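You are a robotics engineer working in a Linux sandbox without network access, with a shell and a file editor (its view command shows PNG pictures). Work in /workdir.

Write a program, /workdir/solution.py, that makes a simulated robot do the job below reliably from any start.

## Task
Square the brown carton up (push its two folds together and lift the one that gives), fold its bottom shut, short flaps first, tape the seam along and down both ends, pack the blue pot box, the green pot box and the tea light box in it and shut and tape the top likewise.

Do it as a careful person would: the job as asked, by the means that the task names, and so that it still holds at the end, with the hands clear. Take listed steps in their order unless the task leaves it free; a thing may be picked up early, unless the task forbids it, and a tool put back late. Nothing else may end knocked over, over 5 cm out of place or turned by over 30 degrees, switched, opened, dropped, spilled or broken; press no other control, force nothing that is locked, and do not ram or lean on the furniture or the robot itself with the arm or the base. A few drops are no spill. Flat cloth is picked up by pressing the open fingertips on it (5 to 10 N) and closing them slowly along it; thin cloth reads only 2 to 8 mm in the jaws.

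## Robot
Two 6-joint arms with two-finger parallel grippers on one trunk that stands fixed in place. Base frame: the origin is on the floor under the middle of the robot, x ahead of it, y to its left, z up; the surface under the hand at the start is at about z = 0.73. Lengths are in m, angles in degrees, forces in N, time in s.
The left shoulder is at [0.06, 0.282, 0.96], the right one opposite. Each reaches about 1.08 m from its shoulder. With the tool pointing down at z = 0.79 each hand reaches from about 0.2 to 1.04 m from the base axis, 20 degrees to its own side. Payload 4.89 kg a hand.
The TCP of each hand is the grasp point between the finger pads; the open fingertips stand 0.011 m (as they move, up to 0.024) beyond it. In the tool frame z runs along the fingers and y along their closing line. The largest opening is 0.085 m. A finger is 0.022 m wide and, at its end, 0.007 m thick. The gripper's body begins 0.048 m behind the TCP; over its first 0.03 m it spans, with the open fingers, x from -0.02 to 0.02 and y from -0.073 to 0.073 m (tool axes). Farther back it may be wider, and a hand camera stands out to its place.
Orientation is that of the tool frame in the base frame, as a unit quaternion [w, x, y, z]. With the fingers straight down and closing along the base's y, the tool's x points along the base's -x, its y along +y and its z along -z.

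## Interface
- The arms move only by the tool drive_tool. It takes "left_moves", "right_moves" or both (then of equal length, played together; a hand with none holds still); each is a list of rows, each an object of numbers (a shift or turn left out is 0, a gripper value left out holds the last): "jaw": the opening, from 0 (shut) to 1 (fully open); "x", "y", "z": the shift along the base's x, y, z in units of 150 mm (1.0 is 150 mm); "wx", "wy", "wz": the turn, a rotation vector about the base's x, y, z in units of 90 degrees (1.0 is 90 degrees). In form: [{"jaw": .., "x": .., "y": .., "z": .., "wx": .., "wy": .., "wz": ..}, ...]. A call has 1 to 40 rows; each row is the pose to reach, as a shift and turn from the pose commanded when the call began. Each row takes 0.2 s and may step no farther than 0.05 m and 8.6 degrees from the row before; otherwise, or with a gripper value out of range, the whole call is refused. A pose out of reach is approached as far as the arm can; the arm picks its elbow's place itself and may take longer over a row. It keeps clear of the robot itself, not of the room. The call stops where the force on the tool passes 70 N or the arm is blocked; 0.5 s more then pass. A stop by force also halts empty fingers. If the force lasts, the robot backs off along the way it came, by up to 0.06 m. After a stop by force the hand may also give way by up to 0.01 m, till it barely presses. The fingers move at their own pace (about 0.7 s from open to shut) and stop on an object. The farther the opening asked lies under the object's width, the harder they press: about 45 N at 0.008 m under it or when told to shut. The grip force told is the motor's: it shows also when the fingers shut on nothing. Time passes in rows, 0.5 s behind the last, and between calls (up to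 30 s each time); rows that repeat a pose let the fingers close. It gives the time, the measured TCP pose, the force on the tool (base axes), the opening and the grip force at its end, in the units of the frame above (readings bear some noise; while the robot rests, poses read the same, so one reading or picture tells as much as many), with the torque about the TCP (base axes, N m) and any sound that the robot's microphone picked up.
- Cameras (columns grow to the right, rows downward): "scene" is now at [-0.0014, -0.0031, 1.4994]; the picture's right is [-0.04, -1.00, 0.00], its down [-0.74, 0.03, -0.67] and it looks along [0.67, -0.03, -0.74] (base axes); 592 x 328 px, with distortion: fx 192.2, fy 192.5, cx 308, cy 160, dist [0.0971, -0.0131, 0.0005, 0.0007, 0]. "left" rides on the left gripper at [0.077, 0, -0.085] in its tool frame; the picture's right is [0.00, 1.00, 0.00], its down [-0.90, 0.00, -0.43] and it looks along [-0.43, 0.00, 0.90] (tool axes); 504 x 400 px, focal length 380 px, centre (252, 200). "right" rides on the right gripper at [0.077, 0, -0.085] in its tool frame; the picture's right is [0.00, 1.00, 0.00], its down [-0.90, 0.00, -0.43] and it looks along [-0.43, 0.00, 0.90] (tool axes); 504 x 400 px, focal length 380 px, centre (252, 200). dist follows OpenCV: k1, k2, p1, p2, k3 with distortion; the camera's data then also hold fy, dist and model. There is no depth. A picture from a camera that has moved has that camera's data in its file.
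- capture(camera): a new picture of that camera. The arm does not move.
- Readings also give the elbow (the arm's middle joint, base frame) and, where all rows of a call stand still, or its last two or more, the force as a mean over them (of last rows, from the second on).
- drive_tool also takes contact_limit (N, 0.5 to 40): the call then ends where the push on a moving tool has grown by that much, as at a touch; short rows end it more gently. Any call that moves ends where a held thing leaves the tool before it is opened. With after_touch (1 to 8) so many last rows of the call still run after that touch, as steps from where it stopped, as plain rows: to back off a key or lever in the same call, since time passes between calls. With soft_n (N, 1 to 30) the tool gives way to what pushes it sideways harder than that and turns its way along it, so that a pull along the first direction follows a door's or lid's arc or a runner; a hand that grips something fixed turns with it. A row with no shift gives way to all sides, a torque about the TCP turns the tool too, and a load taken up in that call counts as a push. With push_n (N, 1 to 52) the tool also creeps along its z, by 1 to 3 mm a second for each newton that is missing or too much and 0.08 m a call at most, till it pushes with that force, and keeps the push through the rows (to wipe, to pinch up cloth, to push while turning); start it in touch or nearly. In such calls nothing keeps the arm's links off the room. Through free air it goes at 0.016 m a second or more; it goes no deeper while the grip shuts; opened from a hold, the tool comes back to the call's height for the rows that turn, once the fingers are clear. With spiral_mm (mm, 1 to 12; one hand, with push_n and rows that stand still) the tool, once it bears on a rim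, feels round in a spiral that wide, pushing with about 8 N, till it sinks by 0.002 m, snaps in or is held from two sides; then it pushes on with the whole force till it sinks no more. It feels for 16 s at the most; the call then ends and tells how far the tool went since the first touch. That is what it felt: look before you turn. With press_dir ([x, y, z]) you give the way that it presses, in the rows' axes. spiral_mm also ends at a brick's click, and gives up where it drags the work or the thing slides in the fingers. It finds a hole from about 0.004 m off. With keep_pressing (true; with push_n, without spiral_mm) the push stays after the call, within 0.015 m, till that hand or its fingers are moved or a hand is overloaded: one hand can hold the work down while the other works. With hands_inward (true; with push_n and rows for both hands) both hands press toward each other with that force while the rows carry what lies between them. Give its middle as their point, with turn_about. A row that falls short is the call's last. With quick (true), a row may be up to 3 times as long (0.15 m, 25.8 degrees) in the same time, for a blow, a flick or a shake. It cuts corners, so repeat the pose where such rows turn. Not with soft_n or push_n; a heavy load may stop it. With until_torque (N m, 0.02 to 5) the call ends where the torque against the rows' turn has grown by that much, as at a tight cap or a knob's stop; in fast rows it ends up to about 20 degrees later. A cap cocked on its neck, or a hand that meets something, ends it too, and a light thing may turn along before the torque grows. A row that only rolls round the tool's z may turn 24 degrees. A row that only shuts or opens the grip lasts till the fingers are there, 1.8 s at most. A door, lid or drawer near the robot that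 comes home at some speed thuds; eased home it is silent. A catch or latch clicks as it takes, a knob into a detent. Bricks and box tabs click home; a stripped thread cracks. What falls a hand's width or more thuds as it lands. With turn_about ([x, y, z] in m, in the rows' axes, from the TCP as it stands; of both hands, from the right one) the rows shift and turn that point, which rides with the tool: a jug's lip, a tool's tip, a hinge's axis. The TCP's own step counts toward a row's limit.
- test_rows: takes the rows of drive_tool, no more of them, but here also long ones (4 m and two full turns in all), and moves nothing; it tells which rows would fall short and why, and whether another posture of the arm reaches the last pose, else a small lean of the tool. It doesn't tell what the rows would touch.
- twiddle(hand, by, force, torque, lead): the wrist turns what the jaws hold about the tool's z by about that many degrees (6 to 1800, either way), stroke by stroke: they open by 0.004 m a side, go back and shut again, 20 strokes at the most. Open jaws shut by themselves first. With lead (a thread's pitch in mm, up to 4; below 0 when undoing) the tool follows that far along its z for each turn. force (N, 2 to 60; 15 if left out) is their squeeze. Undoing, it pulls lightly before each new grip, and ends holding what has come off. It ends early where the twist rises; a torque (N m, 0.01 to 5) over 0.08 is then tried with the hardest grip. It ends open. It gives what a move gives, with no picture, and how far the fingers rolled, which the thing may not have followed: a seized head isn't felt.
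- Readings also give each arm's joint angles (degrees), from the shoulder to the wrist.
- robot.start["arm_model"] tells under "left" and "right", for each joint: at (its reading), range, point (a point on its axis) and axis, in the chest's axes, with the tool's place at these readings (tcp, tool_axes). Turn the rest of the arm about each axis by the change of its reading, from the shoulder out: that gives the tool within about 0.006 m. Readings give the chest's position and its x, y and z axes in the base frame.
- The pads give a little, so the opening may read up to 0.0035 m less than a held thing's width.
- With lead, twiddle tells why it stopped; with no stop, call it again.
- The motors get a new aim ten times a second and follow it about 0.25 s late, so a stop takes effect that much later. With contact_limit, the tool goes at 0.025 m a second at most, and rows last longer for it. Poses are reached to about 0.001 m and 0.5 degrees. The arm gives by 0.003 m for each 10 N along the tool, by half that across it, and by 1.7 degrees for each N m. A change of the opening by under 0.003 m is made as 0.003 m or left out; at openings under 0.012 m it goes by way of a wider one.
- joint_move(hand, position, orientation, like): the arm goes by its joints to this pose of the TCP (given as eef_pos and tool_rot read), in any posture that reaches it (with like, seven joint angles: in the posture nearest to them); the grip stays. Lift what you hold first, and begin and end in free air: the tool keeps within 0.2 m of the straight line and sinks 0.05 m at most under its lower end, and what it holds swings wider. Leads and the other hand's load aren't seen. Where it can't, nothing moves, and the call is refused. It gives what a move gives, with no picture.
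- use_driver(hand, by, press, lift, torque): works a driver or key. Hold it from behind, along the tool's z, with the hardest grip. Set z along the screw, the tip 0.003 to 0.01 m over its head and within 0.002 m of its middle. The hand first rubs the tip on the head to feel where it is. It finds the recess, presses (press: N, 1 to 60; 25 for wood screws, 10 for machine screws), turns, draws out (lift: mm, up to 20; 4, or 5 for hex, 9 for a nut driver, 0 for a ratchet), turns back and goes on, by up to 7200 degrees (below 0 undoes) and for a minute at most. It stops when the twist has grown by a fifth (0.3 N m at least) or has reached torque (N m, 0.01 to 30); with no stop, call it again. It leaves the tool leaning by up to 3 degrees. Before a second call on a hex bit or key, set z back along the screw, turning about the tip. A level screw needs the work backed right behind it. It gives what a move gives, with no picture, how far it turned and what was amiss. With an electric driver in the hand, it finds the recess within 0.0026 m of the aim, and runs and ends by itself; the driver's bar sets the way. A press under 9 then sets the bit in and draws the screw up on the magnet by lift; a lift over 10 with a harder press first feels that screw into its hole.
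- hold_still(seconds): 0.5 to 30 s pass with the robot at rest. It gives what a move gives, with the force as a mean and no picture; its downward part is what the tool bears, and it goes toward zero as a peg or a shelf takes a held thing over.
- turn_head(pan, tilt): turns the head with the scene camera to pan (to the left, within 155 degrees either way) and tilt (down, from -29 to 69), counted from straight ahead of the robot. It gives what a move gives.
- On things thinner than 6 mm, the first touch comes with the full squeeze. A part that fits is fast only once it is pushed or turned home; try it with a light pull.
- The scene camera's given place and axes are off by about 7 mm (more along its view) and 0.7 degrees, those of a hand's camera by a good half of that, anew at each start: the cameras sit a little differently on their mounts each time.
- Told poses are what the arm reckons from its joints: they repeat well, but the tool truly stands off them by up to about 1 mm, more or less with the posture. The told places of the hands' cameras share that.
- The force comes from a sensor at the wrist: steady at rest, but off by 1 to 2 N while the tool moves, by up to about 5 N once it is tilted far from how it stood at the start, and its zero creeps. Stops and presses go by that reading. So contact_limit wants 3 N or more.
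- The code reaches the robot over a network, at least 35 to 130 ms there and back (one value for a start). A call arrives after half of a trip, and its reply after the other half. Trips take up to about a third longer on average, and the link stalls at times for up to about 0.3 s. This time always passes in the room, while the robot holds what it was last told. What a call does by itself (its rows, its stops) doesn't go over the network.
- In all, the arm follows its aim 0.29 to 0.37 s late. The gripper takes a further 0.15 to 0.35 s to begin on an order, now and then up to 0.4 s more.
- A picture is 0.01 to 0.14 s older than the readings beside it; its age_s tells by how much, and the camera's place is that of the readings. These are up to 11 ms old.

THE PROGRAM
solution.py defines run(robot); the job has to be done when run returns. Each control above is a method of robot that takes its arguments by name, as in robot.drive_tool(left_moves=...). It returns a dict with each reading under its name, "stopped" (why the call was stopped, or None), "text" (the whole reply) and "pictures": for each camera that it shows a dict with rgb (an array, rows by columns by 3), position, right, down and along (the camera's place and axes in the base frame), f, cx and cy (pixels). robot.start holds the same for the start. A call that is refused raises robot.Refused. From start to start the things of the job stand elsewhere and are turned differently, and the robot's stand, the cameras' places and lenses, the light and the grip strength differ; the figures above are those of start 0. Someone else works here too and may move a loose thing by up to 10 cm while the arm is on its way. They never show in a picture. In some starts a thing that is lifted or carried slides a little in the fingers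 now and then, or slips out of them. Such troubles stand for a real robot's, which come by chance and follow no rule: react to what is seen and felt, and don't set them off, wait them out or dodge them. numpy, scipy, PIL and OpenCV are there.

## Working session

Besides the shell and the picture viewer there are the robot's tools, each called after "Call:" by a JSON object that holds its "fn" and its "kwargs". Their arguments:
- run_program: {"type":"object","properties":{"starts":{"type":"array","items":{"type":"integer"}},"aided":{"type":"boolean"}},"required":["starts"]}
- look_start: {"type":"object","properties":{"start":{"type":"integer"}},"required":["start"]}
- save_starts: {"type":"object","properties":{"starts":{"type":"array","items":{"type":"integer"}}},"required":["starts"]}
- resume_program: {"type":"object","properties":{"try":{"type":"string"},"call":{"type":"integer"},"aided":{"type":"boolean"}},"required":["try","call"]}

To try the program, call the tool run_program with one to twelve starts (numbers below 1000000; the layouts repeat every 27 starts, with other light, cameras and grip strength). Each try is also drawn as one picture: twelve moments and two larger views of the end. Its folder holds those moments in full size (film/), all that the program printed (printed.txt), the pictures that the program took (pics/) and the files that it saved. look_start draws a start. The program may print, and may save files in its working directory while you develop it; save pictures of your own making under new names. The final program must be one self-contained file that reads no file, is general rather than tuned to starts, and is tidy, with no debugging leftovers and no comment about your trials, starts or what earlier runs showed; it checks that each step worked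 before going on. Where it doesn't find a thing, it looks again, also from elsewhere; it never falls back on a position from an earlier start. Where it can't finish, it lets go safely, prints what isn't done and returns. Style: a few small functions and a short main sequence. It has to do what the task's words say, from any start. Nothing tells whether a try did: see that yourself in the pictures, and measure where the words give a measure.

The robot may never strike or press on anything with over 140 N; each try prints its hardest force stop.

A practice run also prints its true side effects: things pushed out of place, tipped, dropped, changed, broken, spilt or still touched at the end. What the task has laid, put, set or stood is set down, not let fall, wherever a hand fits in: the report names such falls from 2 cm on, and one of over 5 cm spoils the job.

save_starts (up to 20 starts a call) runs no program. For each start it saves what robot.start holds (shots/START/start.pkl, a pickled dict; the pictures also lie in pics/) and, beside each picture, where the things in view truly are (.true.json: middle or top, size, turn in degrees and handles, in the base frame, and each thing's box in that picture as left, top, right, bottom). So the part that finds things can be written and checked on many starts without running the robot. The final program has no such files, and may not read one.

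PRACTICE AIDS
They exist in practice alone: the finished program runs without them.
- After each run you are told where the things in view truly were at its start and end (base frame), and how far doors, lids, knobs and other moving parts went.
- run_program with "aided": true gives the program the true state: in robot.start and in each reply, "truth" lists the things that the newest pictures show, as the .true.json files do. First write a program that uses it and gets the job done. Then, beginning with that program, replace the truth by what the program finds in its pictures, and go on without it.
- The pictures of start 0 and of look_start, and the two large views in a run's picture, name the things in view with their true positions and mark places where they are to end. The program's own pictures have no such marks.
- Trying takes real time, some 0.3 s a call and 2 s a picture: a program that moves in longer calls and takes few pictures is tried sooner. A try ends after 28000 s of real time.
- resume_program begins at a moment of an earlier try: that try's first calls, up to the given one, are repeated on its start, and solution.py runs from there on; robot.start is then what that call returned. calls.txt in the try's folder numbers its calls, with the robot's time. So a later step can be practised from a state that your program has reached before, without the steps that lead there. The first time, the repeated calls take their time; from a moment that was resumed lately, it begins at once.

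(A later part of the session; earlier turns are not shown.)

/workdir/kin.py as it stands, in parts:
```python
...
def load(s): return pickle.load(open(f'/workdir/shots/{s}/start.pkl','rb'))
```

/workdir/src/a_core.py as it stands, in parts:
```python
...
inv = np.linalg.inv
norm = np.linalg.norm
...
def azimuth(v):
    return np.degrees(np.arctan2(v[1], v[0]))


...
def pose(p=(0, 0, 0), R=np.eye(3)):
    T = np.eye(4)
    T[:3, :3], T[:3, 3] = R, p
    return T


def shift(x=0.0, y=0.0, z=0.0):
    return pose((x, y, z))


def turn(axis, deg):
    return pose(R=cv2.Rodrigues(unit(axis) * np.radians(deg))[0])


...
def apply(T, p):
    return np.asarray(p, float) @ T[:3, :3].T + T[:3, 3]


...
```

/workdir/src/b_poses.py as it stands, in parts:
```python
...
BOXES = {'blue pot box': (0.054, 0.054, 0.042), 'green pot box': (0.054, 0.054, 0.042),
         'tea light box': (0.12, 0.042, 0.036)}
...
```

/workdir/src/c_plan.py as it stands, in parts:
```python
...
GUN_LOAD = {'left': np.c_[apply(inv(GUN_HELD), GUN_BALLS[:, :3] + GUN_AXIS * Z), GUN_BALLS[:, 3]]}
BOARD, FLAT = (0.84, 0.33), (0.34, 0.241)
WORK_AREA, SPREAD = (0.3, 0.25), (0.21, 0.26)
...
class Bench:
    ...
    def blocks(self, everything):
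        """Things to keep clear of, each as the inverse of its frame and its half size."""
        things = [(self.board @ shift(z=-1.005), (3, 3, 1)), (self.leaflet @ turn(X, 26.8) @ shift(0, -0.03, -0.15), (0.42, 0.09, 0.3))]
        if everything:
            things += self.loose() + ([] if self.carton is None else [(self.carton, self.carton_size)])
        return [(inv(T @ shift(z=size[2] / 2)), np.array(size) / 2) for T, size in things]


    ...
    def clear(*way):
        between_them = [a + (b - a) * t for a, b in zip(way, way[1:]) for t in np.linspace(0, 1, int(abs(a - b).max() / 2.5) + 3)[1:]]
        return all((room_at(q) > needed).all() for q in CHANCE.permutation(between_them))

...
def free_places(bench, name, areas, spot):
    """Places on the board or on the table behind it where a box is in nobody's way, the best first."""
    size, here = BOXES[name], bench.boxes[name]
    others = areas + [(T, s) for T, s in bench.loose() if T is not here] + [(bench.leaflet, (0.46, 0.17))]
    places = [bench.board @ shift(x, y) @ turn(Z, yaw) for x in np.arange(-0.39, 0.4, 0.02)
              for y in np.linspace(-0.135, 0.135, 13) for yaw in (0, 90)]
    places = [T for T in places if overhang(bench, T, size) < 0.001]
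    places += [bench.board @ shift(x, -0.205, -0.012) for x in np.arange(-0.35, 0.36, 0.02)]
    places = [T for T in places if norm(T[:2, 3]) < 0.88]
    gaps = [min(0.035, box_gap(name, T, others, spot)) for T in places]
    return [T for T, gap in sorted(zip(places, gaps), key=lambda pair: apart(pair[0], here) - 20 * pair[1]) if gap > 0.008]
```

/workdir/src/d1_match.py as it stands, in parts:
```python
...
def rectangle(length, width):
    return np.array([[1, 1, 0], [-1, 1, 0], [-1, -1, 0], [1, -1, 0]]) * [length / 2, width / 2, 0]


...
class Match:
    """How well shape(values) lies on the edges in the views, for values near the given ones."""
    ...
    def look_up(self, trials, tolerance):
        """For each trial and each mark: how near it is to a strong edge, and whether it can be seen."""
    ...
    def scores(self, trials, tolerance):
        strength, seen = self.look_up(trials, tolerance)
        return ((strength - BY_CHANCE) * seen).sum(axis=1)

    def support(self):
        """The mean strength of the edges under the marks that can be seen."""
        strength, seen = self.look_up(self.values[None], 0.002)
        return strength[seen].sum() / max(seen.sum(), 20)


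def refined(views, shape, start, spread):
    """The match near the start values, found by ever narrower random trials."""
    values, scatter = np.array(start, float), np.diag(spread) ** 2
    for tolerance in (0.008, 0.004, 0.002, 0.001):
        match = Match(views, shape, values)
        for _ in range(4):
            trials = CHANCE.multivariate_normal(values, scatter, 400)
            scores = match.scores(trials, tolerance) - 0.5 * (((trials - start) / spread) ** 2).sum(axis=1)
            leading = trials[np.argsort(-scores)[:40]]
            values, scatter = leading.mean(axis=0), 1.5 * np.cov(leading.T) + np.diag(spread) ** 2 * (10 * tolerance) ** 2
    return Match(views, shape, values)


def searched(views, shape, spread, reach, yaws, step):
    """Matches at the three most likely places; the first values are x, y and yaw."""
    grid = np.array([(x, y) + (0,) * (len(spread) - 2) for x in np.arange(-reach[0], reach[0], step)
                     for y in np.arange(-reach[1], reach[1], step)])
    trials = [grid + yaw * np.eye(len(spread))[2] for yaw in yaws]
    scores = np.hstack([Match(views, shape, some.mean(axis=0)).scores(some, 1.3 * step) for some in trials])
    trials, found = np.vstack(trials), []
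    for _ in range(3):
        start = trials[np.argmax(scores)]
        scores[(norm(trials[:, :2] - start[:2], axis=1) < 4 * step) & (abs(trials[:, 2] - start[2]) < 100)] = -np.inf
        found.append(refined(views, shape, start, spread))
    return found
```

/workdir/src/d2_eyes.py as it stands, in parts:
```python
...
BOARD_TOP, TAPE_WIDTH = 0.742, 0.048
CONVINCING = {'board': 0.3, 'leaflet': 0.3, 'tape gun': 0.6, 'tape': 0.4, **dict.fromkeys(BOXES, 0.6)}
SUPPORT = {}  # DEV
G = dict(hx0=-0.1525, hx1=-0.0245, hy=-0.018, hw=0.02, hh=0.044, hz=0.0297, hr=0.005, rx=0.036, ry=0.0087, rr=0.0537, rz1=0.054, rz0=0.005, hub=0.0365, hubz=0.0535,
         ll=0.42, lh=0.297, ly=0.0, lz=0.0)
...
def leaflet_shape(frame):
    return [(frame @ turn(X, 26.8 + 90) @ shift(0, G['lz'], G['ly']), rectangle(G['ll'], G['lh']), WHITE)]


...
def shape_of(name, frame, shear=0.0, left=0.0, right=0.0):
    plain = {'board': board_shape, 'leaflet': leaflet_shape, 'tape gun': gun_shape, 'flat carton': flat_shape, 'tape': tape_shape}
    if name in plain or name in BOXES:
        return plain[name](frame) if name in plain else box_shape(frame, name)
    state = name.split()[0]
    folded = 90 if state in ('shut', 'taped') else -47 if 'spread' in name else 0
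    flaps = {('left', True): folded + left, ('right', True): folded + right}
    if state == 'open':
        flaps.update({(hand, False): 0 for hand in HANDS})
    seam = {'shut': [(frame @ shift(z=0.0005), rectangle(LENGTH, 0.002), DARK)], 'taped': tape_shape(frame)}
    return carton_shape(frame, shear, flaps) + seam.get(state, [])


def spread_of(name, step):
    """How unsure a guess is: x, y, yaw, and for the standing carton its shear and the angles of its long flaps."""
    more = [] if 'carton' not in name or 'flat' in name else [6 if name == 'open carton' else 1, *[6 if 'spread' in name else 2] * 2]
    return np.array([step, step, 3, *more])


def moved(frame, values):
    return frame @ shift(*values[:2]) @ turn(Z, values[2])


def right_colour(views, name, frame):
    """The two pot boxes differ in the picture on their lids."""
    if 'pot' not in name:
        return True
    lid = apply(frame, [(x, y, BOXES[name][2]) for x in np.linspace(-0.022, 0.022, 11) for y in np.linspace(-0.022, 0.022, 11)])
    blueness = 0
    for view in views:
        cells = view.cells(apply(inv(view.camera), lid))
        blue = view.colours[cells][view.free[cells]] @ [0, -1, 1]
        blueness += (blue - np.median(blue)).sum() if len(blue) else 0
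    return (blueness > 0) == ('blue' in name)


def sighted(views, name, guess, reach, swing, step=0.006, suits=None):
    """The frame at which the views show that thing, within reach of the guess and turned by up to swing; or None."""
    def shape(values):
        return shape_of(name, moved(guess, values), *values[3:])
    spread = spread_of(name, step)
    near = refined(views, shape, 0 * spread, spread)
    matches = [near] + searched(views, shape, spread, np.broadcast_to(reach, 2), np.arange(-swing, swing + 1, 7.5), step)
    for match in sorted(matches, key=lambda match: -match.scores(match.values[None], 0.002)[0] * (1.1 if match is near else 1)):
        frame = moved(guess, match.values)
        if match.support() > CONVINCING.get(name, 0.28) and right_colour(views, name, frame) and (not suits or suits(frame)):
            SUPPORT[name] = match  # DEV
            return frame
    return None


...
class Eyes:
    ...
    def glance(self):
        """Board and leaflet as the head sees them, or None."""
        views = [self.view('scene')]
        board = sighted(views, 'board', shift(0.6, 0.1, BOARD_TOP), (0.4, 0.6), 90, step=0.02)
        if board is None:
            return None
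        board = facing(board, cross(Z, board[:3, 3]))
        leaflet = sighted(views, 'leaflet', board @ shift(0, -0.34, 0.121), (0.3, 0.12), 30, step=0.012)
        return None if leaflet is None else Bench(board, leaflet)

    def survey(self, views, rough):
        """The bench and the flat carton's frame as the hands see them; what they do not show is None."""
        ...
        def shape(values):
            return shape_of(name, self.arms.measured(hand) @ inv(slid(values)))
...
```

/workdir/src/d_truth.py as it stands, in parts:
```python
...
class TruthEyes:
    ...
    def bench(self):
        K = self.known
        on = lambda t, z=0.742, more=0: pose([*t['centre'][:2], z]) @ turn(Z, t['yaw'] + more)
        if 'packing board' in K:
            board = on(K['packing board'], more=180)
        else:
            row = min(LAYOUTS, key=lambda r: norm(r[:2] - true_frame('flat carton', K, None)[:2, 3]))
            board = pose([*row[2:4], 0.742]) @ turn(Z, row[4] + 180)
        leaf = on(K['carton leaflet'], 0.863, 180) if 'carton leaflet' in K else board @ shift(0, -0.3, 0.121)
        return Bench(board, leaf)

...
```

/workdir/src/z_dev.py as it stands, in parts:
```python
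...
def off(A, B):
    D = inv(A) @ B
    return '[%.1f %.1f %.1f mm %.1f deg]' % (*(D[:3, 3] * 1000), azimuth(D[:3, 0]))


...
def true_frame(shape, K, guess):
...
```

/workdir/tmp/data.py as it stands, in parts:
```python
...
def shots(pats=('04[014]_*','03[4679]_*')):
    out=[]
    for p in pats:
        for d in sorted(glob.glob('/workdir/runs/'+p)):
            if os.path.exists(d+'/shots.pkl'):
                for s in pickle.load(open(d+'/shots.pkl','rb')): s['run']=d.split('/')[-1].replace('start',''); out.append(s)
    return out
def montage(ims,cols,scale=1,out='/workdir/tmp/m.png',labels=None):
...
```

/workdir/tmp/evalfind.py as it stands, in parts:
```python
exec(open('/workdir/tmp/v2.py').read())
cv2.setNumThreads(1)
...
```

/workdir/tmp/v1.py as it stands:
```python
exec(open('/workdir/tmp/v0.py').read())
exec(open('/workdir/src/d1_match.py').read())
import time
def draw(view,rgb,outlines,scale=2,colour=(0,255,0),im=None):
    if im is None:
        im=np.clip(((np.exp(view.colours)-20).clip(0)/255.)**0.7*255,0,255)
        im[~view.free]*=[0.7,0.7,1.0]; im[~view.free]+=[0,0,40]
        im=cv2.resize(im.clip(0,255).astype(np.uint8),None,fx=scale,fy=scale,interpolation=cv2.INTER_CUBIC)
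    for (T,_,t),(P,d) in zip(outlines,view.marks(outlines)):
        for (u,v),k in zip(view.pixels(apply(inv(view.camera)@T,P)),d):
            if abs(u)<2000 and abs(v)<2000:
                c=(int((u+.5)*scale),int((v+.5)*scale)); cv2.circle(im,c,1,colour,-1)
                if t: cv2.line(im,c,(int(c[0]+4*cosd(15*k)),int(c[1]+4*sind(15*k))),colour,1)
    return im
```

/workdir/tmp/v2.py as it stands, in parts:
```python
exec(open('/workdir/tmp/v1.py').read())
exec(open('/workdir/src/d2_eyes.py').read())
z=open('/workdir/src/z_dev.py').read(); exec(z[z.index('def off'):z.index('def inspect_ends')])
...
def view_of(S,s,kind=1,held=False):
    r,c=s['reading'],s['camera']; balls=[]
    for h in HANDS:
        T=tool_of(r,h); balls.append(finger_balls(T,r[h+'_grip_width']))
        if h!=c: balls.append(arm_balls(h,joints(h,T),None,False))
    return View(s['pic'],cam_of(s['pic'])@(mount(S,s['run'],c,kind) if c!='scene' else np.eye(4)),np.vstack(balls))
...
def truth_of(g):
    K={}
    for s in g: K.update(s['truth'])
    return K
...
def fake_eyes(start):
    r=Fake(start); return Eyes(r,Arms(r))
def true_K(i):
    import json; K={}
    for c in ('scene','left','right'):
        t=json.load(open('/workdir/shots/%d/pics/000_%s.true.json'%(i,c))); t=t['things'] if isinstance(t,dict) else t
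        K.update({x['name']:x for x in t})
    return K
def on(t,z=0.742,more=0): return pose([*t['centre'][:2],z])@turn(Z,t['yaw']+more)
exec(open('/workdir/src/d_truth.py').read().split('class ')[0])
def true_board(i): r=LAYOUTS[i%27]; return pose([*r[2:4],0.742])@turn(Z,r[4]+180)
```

View /workdir/tmp/m.png

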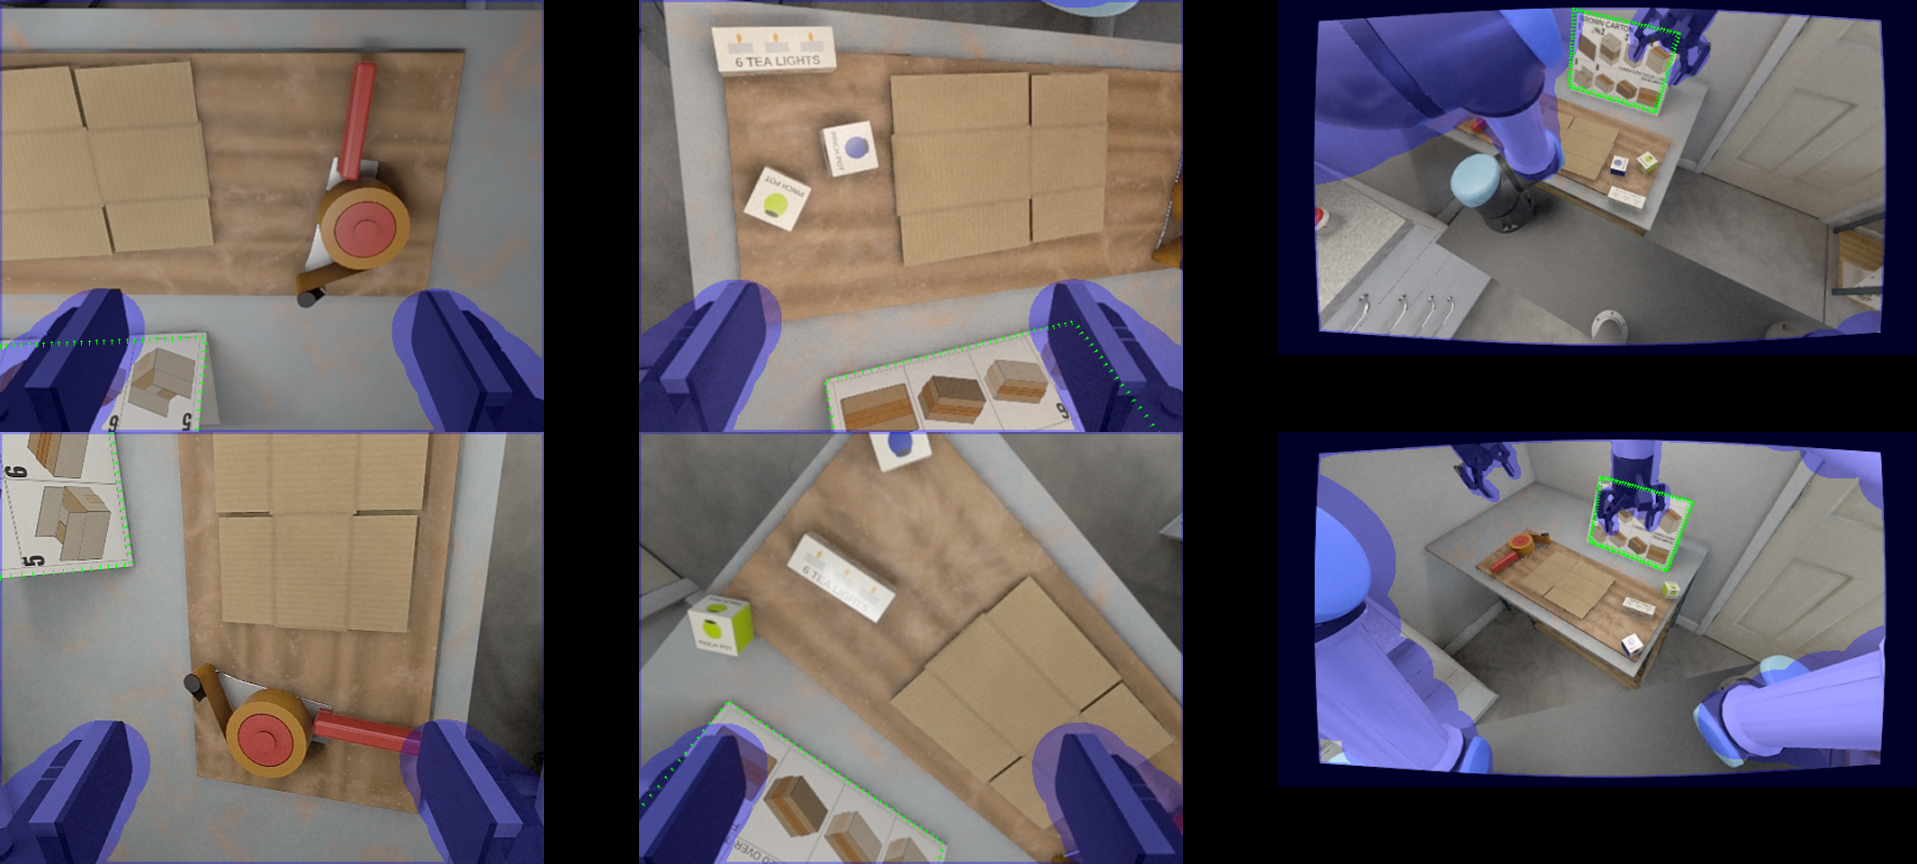

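```bash
cd /workdir; python3 - <<'E'
s=open('src/c_plan.py').read()
s=s.replace("self.leaflet @ turn(X, 26.8) @ shift(0, -0.03, -0.15)","self.leaflet @ turn(X, LEAFLET_LEAN) @ shift(0, -0.045, -0.15)")
s=s.replace("BOARD, FLAT = (0.84, 0.33), (0.34, 0.241)","BOARD, FLAT, LEAFLET, LEAFLET_LEAN = (0.84, 0.33), (0.34, 0.241), (0.42, 0.297), 26.8")
s=s.replace("[(bench.leaflet, (0.46, 0.17))]","[(bench.leaflet @ shift(y=-0.03), (0.42, 0.193))]")
open('src/c_plan.py','w').write(s)
s=open('src/d2_eyes.py').read()
s=s.replace("turn(X, 26.8 + 90) @ shift(0, G['lz'], G['ly']), rectangle(G['ll'], G['lh'])","turn(X, LEAFLET_LEAN + 90), rectangle(*LEAFLET)").replace("board @ shift(0, -0.34, 0.121), (0.3, 0.12)","board @ shift(0, -0.31, 0.121), (0.3, 0.12)")
open('src/d2_eyes.py','w').write(s)
s=open('src/d_truth.py').read()
s=s.replace("0.863, 180) if","0.863, 180) @ shift(y=0.027) if"); open('src/d_truth.py','w').write(s)
E
cat > tmp/evalglance.py <<'E'
exec(open('/workdir/tmp/v2.py').read())
cv2.setNumThreads(1); out={}
for i in range(int(sys.argv[1]),27,2):
    st=pickle.load(open('shots/%d/start.pkl'%i,'rb')); e=fake_eyes(st); e.robot.queue=st['pictures']; K=true_K(i); SUPPORT.clear(); t=time.time()
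    b=e.glance(); B=true_board(i); L=B@inv(b.board)@b.leaflet; out[i]=L
    print(i,[round(float(m.support()),2) for k,m in SUPPORT.items()], off(B,b.board), 'leaf',off(B,L),'carton leaflet' in K and off(on(K['carton leaflet'],0.863,180)@shift(y=0.027),L))
pickle.dump(out,open('tmp/leaf%s.pkl'%sys.argv[1],'wb'))
E
cat > tmp/evalsurvey.py <<'E'
exec(open('/workdir/tmp/v2.py').read())
cv2.setNumThreads(1)
S=shots(sys.argv[2:] or ['04[04]_*'])
for run in sorted({s['run'] for s in S})[int(sys.argv[1])::2]:
    i=int(run.split('_')[1])%27
    g=[s for s in S if s['run']==run and s['tag']=='survey>survey']; K=true_K(i); K.update(truth_of(g))
    st=dict(g[-1]['reading']); e=fake_eyes(st); e.robot.queue={'scene':g[-1]['pic']}
    rough=e.glance(); SUPPORT.clear(); t=time.time()
    b,flat=e.survey([view_of(S,x,0) for x in g if x['camera']!='scene'],rough)
    print(run,'%.0fs'%(time.time()-t),end=' ')
    for n,f in [('board',b.board),('tape gun',b.gun),('flat carton',flat),*b.boxes.items()]:
        T=true_board(i) if n=='board' else true_frame(n,K,f)
        print(n[:4],'NONE' if f is None else ('?' if T is None else off(T,f).replace(' 0.0 mm','').replace(' deg',''))+'%.2f'%SUPPORT[n].support(),end=' ')
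    print()
E
export OMP_NUM_THREADS=1 OPENBLAS_NUM_THREADS=1; (python3 tmp/evalglance.py 0; python3 tmp/evalsurvey.py 0) > tmp/g0.txt 2>&1 & python3 tmp/evalglance.py 1; python3 tmp/evalsurvey.py 1; wait; cat tmp/g0.txt
```

```text
1 [0.8, 0.69] [-9.6 -7.3 0.0 mm 0.5 deg] leaf [-109.4 -330.2 121.0 mm 3.5 deg] [-0.4 -13.1 0.0 mm -0.5 deg]
3 [0.5, 0.63] [10.8 12.8 0.0 mm 0.0 deg] leaf [12.5 -307.6 121.0 mm -13.0 deg] [-12.7 4.9 0.0 mm -0.0 deg]
5 [0.78, 0.63] [5.5 18.5 0.0 mm 0.3 deg] leaf [-61.6 -323.7 121.0 mm -4.1 deg] [-2.9 -6.4 0.0 mm -0.1 deg]
7 [0.82, 0.62] [7.9 -4.6 0.0 mm -0.8 deg] leaf [-55.4 -243.6 121.0 mm -4.8 deg] [-14.2 27.1 0.0 mm -1.8 deg]
9 [0.72, 0.71] [-8.9 10.2 0.0 mm 0.3 deg] leaf [-3.8 -314.8 121.0 mm 9.5 deg] False
11 [0.63, 0.68] [3.1 15.4 0.0 mm -0.4 deg] leaf [4.5 -236.5 121.0 mm -0.8 deg] False
13 [0.74, 0.68] [-0.3 -1.0 0.0 mm 0.6 deg] leaf [-73.2 -334.4 121.0 mm 6.3 deg] False
15 [0.76, 0.47] [5.5 -16.0 0.0 mm -0.8 deg] leaf [-3.9 -344.4 121.0 mm -5.3 deg] [14.8 -21.0 0.0 mm 2.7 deg]
17 [0.7, 0.72] [-5.4 42.8 0.0 mm -2.1 deg] leaf [17.3 -308.2 121.0 mm 12.1 deg] False
19 [0.67, 0.71] [0.7 12.6 0.0 mm 0.3 deg] leaf [-143.1 -318.1 121.0 mm -0.2 deg] [-3.1 -4.0 0.0 mm -0.2 deg]
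21 [0.84, 0.66] [1.3 0.7 0.0 mm 0.4 deg] leaf [-81.1 -291.5 121.0 mm -0.0 deg] [-2.9 -6.3 0.0 mm -1.0 deg]
23 [0.84, 0.61] [2.0 14.0 0.0 mm 1.3 deg] leaf [-66.6 -360.6 121.0 mm -7.0 deg] [-1.7 -8.9 0.0 mm 1.0 deg]
25 [0.73, 0.56] [0.3 -6.6 0.0 mm 1.2 deg] leaf [-48.6 -302.1 121.0 mm -4.1 deg] [4.8 -14.0 0.0 mm 0.9 deg]
040_28 18s boar [3.0 -1.4 0.5]0.63 tape [0.1 4.0 0.4]0.76 flat [3.8 -1.5 -0.1]0.43 tea  NONE gree [2.8 -0.4 -0.1]0.82 blue [1.9 -2.6 -0.2]0.85 
040_34 17s boar [-0.1 1.8 0.3]0.73 tape [-3.2 3.1 0.6]0.74 flat [1.5 0.5 0.4]0.36 tea  NONE gree [-0.1 -1.6 0.3]0.64 blue [-1.0 -0.5 0.7]0.79 
044_55 17s boar [-2.4 1.0 0.1]0.73 tape [1.2 -0.6 0.4]0.77 flat [-2.8 1.4 -0.2]0.51 tea  NONE gree [-2.1 -0.1 -0.3]0.84 blue [-2.0 0.9 -0.4]0.85 
044_59 18s boar [-0.2 2.6 0.4]0.53 tape [-2.9 -2.7 -0.0]0.75 flat [-3.2 1.8 -0.4]0.29 tea  [-0.1 0.1 0.2]0.90 gree [0.5 0.1 -0.1]0.77 blue NONE 
044_64 18s boar [1.4 1.9 0.4]0.66 tape ?0.72 flat [-0.6 0.8 0.1]0.42 tea  [1.1 0.1 -0.6]0.78 gree [0.7 1.6 -1.2]0.72 blue NONE 
044_76 18s boar [-6.9 1.9 0.3]0.66 tape [0.4 -3.6 1.1]0.73 flat [-1.4 3.0 0.1]0.37 tea  [1.7 1.7 0.3]0.85 gree [2.0 1.0 -0.1]0.82 blue [2.6 1.3 0.4]0.79 
044_80 19s boar [-2.2 -2.6 0.3]0.77 tape [4.8 0.6 0.9]0.74 flat [-0.5 -4.0 -0.1]0.50 tea  [-2.6 0.3 -1.0]0.91 gree [-2.7 -1.8 -0.6]0.78 blue [-4.4 -1.2 -1.6]0.86 
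0 [0.82, 0.68] [6.3 -14.4 0.0 mm 0.3 deg] leaf [-94.4 -311.7 121.0 mm 1.5 deg] False
2 [0.74, 0.58] [15.1 -25.5 0.0 mm -0.5 deg] leaf [-102.6 -345.0 121.0 mm 4.7 deg] [4.5 -13.1 0.0 mm 0.7 deg]
4 [0.76, 0.56] [13.6 -2.2 0.0 mm -0.5 deg] leaf [-45.3 -322.2 121.0 mm -2.4 deg] [-1.8 -6.3 0.0 mm 0.6 deg]
6 [0.79, 0.65] [12.5 3.9 0.0 mm 0.0 deg] leaf [-31.0 -240.4 121.0 mm -0.4 deg] False
8 [0.73, 0.5] [0.1 -16.6 0.0 mm -0.4 deg] leaf [-54.7 -305.3 121.0 mm 0.7 deg] [3.7 -8.6 0.0 mm 1.7 deg]
10 [0.67, 0.65] [-2.9 -5.0 0.0 mm -0.7 deg] leaf [-80.7 -316.6 121.0 mm -10.7 deg] [-6.6 -1.2 0.0 mm 0.3 deg]
12 [0.77, 0.56] [-2.1 1.5 0.0 mm -0.8 deg] leaf [-95.4 -338.3 121.0 mm -12.0 deg] [3.9 -10.3 0.0 mm 2.0 deg]
14 [0.77, 0.6] [7.8 2.0 0.0 mm -0.2 deg] leaf [-16.0 -308.2 121.0 mm 9.3 deg] False
16 [0.76, 0.73] [6.5 -2.0 0.0 mm 0.3 deg] leaf [-13.7 -313.6 121.0 mm 3.9 deg] [3.3 -5.2 0.0 mm -1.1 deg]
18 [0.81, 0.71] [17.4 -4.5 0.0 mm -0.4 deg] leaf [-98.7 -361.1 121.0 mm 3.2 deg] [-0.0 -4.9 0.0 mm 0.2 deg]
20 [0.73, 0.72] [-10.4 -11.0 0.0 mm -0.7 deg] leaf [-20.1 -301.5 121.0 mm 7.6 deg] [0.3 -6.9 0.0 mm -0.4 deg]
22 [0.76, 0.67] [0.1 6.2 0.0 mm 0.8 deg] leaf [-115.3 -356.6 121.0 mm 3.5 deg] [-4.0 -5.8 0.0 mm -0.5 deg]
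24 [0.77, 0.54] [2.5 -7.1 0.0 mm -0.2 deg] leaf [-99.5 -317.1 121.0 mm -11.5 deg] [3.5 -12.4 0.0 mm 1.5 deg]
26 [0.81, 0.45] [-0.2 0.3 0.0 mm 0.4 deg] leaf [-87.2 -301.4 121.0 mm -4.9 deg] [1.9 -6.3 0.0 mm 1.1 deg]
Traceback (most recent call last):
  File "/workdir/tmp/evalsurvey.py", line 7, in <module>
    st=dict(g[-1]['reading']); e=fake_eyes(st); e.robot.queue={'scene':g[-1]['pic']}
            ~^^^^
IndexError: list index out of range
```

```bash
cd /workdir; python3 - <<'E'
exec(open('/workdir/tmp/v2.py').read())
for i in range(27):
    K=true_K(i); B=true_board(i)
    t=[(n[:4],K[n]['tilt'],(apply(inv(B),K[n]['centre'])*1000).round().astype(int).tolist()) for n in BOXES if n in K and (K[n]['tilt']>0 or K[n]['centre'][2]<0.742+BOXES[n][2]/2-0.002)]
    if t: print(i,t)
S=shots(['04[04]_*']); ims=[]
for run,n in (('044_55','tea light box'),('040_34','tea light box'),('044_59','blue pot box'),('044_64','blue pot box')):
    i=int(run.split('_')[1])%27
    g=[s for s in S if s['run']==run and s['tag']=='survey>survey']; K=true_K(i); K.update(truth_of(g))
    vs=[view_of(S,x,0) for x in g if x['camera']!='scene']; B=true_board(i); T=true_frame(n,K,None)
    sh=lambda v: shape_of(n,moved(B,v)); sp=spread_of(n,0.006)
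    ms=searched(vs,sh,sp,np.array(BOARD)/2+0.04,np.arange(-90,91,7.5),0.006)
    m=refined(vs,lambda v: shape_of(n,moved(T,v)),np.zeros(3),sp)
    print(run,K[n]['tilt'],'true',round(m.support(),2),m.scores(m.values[None],0.002),m.values,[(x.values.round(3).tolist(),round(x.support(),2),x.scores(x.values[None],0.002).round()) for x in ms])
    im=draw(vs[1],0,shape_of(n,moved(T,m.values)),1.5)
    for x in ms: im=draw(vs[1],0,sh(x.values),1.5,(255,0,0),im)
    ims.append(im)
montage(ims,2,1)
E
```

```text
2 [('gree', 17, [-391, -175, 19])]
5 [('blue', 15, [-261, -180, 18])]
8 [('tea ', 15, [-242, 180, 14])]
10 [('blue', 15, [-350, -182, 17])]
11 [('tea ', 14, [-310, 172, 17])]
14 [('gree', 20, [-303, 177, 18])]
044_55 0 true 0.87 [77.0431] [-0.0014  0.001   0.0702] [([0.043, 0.177, -0.305], np.float64(0.29), array([17.], dtype=float32)), ([0.013, 0.177, -0.403], np.float64(0.32), array([24.], dtype=float32)), ([0.128, 0.175, -4.735], np.float64(0.23), array([5.], dtype=float32))]
040_34 0 true 0.88 [71.1725] [-0.0002 -0.0016  0.181 ] [([0.006, -0.206, -0.405], np.float64(0.24), array([7.], dtype=float32)), ([0.026, 0.18, -0.42], np.float64(0.31), array([20.], dtype=float32)), ([0.033, -0.203, -15.88], np.float64(0.21), array([1.], dtype=float32))]
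044_59 15 true 0.55 [27.3216] [-0.002   0.0005 -1.5983] [([-0.346, -0.024, 63.616], np.float64(0.76), array([49.], dtype=float32)), ([-0.26, -0.18, 51.667], np.float64(0.53), array([25.], dtype=float32)), ([0.255, -0.093, -45.417], np.float64(0.31), array([9.], dtype=float32))]
044_64 15 true 0.62 [31.6078] [ 0.0004 -0.0001  0.4546] [([-0.262, 0.15, 77.804], np.float64(0.7), array([44.], dtype=float32)), ([0.25, -0.094, 28.39], np.float64(0.36), array([13.], dtype=float32)), ([-0.262, 0.15, -99.166], np.float64(0.66), array([40.], dtype=float32))]
```

View /workdir/tmp/m.png

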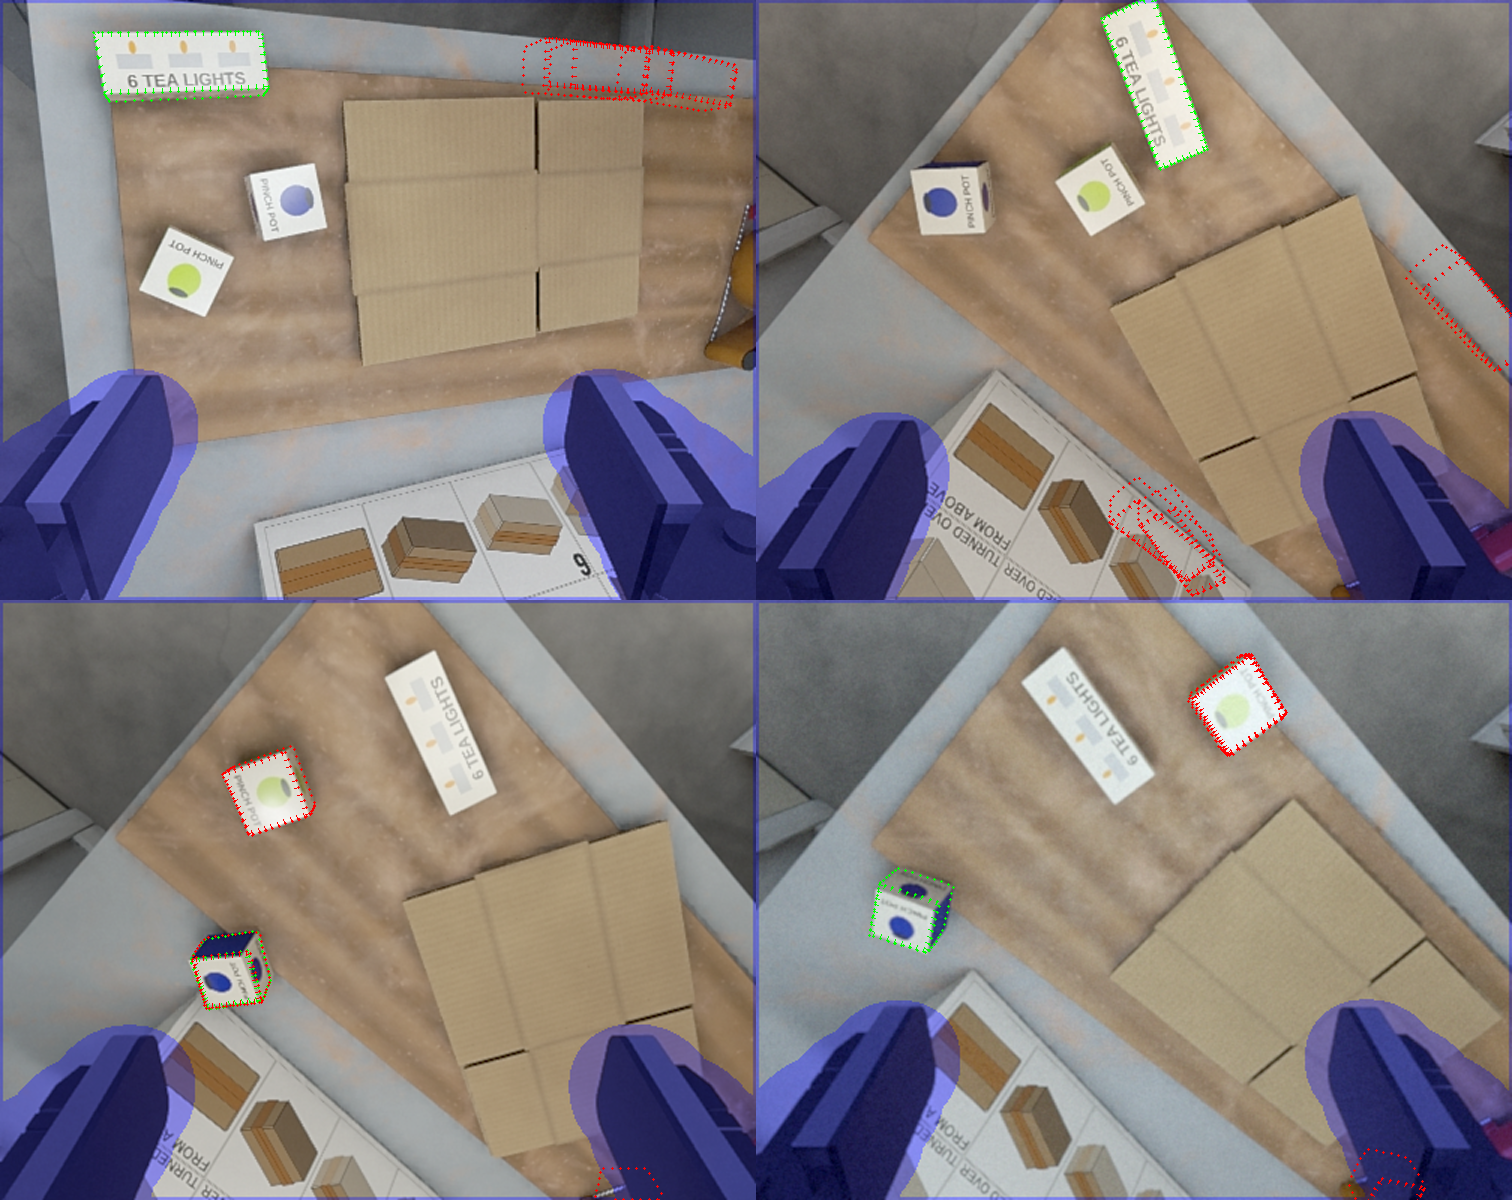

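```bash
cd /workdir; python3 - <<'E'
s=open('src/d1_match.py').read()
a=s.index("    def support(self):"); b=s.index("def refined")
s=s[:a]+'''    def supports(self, trials, tolerance):
        """The mean strength of the edges under the marks that can be seen; less where only a few can."""
        strength, seen = self.look_up(trials, tolerance)
        return (strength * seen).sum(axis=1) / (seen.sum(axis=1) + 25)

    def support(self):
        return self.supports(self.values[None], 0.002)[0]


'''+s[b:]
a=s.index("def searched")
s=s[:a]+'''def searched(views, shape, spread, reach, yaws, step):
    """Matches at the most likely places; the first values are x, y and yaw."""
    xs, ys = (np.array_split(np.arange(-r, r, step), int(r / step / 16) + 1) for r in np.broadcast_to(reach, 2))
    tiles = [np.pad(list(itertools.product(x, y, [yaw])), [(0, 0), (0, len(spread) - 3)]) for x in xs for y in ys for yaw in yaws]
    supports = np.hstack([Match(views, shape, tile.mean(axis=0)).supports(tile, 1.3 * step) for tile in tiles])
    trials, found = np.vstack(tiles), []
    for _ in range(2 + len(xs)):
        start = trials[np.argmax(supports)]
        supports[(norm(trials[:, :2] - start[:2], axis=1) < 4 * step) & (abs(trials[:, 2] - start[2]) < 100)] = 0
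        found.append(refined(views, shape, start, spread))
    return found
'''
open('src/d1_match.py','w').write(s)
s=open('src/d2_eyes.py').read()
a=s.index('def spread_of'); b=s.index('def right_colour')
s=s[:a]+'''def doubts(name):
    """By how much the values after x, y and yaw may be off: a box's height and tilt, the carton's shear and long flaps."""
    if name in BOXES:
        return [0.004, 6, 6]
    if 'carton' in name and 'flat' not in name:
        return [6 if name == 'open carton' else 1] + [6 if 'spread' in name else 2] * 2
    return []


def moved(name, guess, values):
    frame = pose(guess[:3, 3]) @ turn(Z, azimuth(guess[:3, 0])) @ shift(*values[:2]) @ turn(Z, values[2])
    if name in BOXES:
        middle = BOXES[name][2] / 2
        return frame @ shift(z=middle + values[3]) @ turn(X, values[4]) @ turn(Y, values[5]) @ shift(z=-middle)
    return frame


'''+s[b:]
a=s.index('    def shape(values):\n        return shape_of(name, moved'); b=s.index('        if match.support() > CONV')
s=s[:a]+'''    def shape(values):
        return shape_of(name, moved(name, guess, values), *values[3:])
    spread = np.array([step, step, 3, *doubts(name)])
    near = refined(views, shape, 0 * spread, spread)
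    matches = [near] + searched(views, shape, spread, reach, np.arange(-swing, swing + 1, 7.5), step)
    for match in sorted(matches, key=lambda match: -match.support() * (1.1 if match is near else 1)):
        frame = moved(name, guess, match.values)
'''+s[b:]
s=s.replace("'tape gun': 0.6, 'tape': 0.4, **dict.fromkeys(BOXES, 0.6)","'tape gun': 0.5, 'tape': 0.35, 'flat carton': 0.2, **dict.fromkeys(BOXES, 0.5)")
open('src/d2_eyes.py','w').write(s)
s=open('tmp/evalsurvey.py').read()
s=s.replace("    st=dict","    if not g: continue\n    st=dict").replace("'%.2f'%SUPPORT[n].support()","'%.2f'%SUPPORT[n].support()+('/%d'%np.degrees(np.arccos(min(1,f[2,2]))) if n in BOXES else '')")
s=s.replace("off(T,f).replace(' 0.0 mm','').replace(' deg','')","'[%.0f %.0f %.0f %.0f]'%(*apply(inv(T),apply(f,(0,0,0.02)))*1000-[0,0,20],azimuth((inv(T)@f)[:3,0]))")
open('tmp/evalsurvey.py','w').write(s)
E
export OMP_NUM_THREADS=1 OPENBLAS_NUM_THREADS=1; (python3 tmp/evalsurvey.py 0) > tmp/g0.txt 2>&1 &  python3 tmp/evalsurvey.py 1; wait; cat tmp/g0.txt
```

```text
040_28 23s boar [3 -1 0 0]0.58 tape [0 4 0 0]0.69 flat [4 -2 0 -0]0.41 tea  [3 0 -1 0]0.72/8 gree [3 -1 2 -0]0.69/2 blue [4 -3 2 -0]0.68/6 
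040_34 24s boar [-0 2 0 0]0.65 tape [-3 3 0 1]0.66 flat [1 0 0 0]0.34 tea  [-0 -1 2 0]0.72/2 gree [1 -2 -1 0]0.69/6 blue [-2 -0 0 0]0.61/3 
044_55 24s boar [-2 1 0 0]0.66 tape [1 -1 0 0]0.69 flat [-3 1 0 -0]0.49 tea  [-2 3 -2 0]0.70/7 gree [-2 -0 1 -0]0.69/2 blue [0 1 -1 -1]0.68/6 
044_59 24s boar [-0 3 0 0]0.47 tape [-3 -3 0 0]0.67 flat [-3 2 0 -0]0.28 tea  [-0 0 2 0]0.74/0 gree [1 -4 -1 -1]0.66/11 blue [1 1 1 -2]0.57/10 
044_64 25s boar [-0 2 0 0]0.58 tape ?0.65 flat [-1 1 0 0]0.40 tea  [1 0 3 -0]0.69/4 gree [2 2 2 -1]0.66/5 blue [0 1 1 -1]0.57/11 
044_76 22s boar [-7 2 0 0]0.59 tape [0 -4 0 1]0.65 flat [-1 3 0 0]0.35 tea  [2 -1 -2 0]0.70/10 gree [1 -0 -3 -0]0.65/1 blue [0 1 -1 -1]0.64/6 
044_80 23s boar [-2 -3 0 0]0.69 tape [5 1 0 1]0.66 flat [-0 -5 0 0]0.47 tea  [-2 0 1 -1]0.75/1 gree [-2 -3 -2 -1]0.64/4 blue [-5 -2 -1 -2]0.66/1 
040_29 23s boar [-2 1 0 0]0.70 tape [1 -0 0 0]0.66 flat [-0 2 0 -0]0.41 tea  [-0 -5 2 -0]0.69/13 gree [1 -3 1 5]0.57/10 blue [-1 -1 2 0]0.52/2 
044_54 24s boar [0 1 0 0]0.67 tape [2 2 0 1]0.65 flat [0 2 0 -0]0.40 tea  [1 0 1 1]0.70/6 gree [-2 -1 3 1]0.68/3 blue [2 -1 1 1]0.62/8 
044_56 22s boar [0 -0 0 -0]0.62 tape [2 -1 0 1]0.64 flat [-1 1 0 -0]0.43 tea  [1 -3 -3 -1]0.65/11 gree [-0 2 -2 -0]0.61/12 blue [-0 2 -0 -1]0.55/2 
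044_62 24s boar [-4 0 0 -1]0.57 tape ?0.65 flat [-3 2 0 -0]0.36 tea  [-3 3 1 0]0.64/12 gree [-3 1 3 -0]0.65/0 blue [-2 -2 -1 1]0.64/2 
044_71 23s boar [9 32 0 -3]0.54 tape [5 0 0 0]0.64 flat [2 -0 0 -1]0.32 tea  [-2 6 -2 -1]0.70/8 gree [-1 4 -2 -1]0.61/2 blue [1 3 -2 -1]0.59/2 
044_79 23s boar [-4 -1 0 1]0.48 tape ?0.68 flat [-0 3 0 -0]0.34 tea  [0 -5 2 -0]0.74/6 gree [3 -3 1 1]0.62/2 blue [6 -4 -1 3]0.59/7 
```

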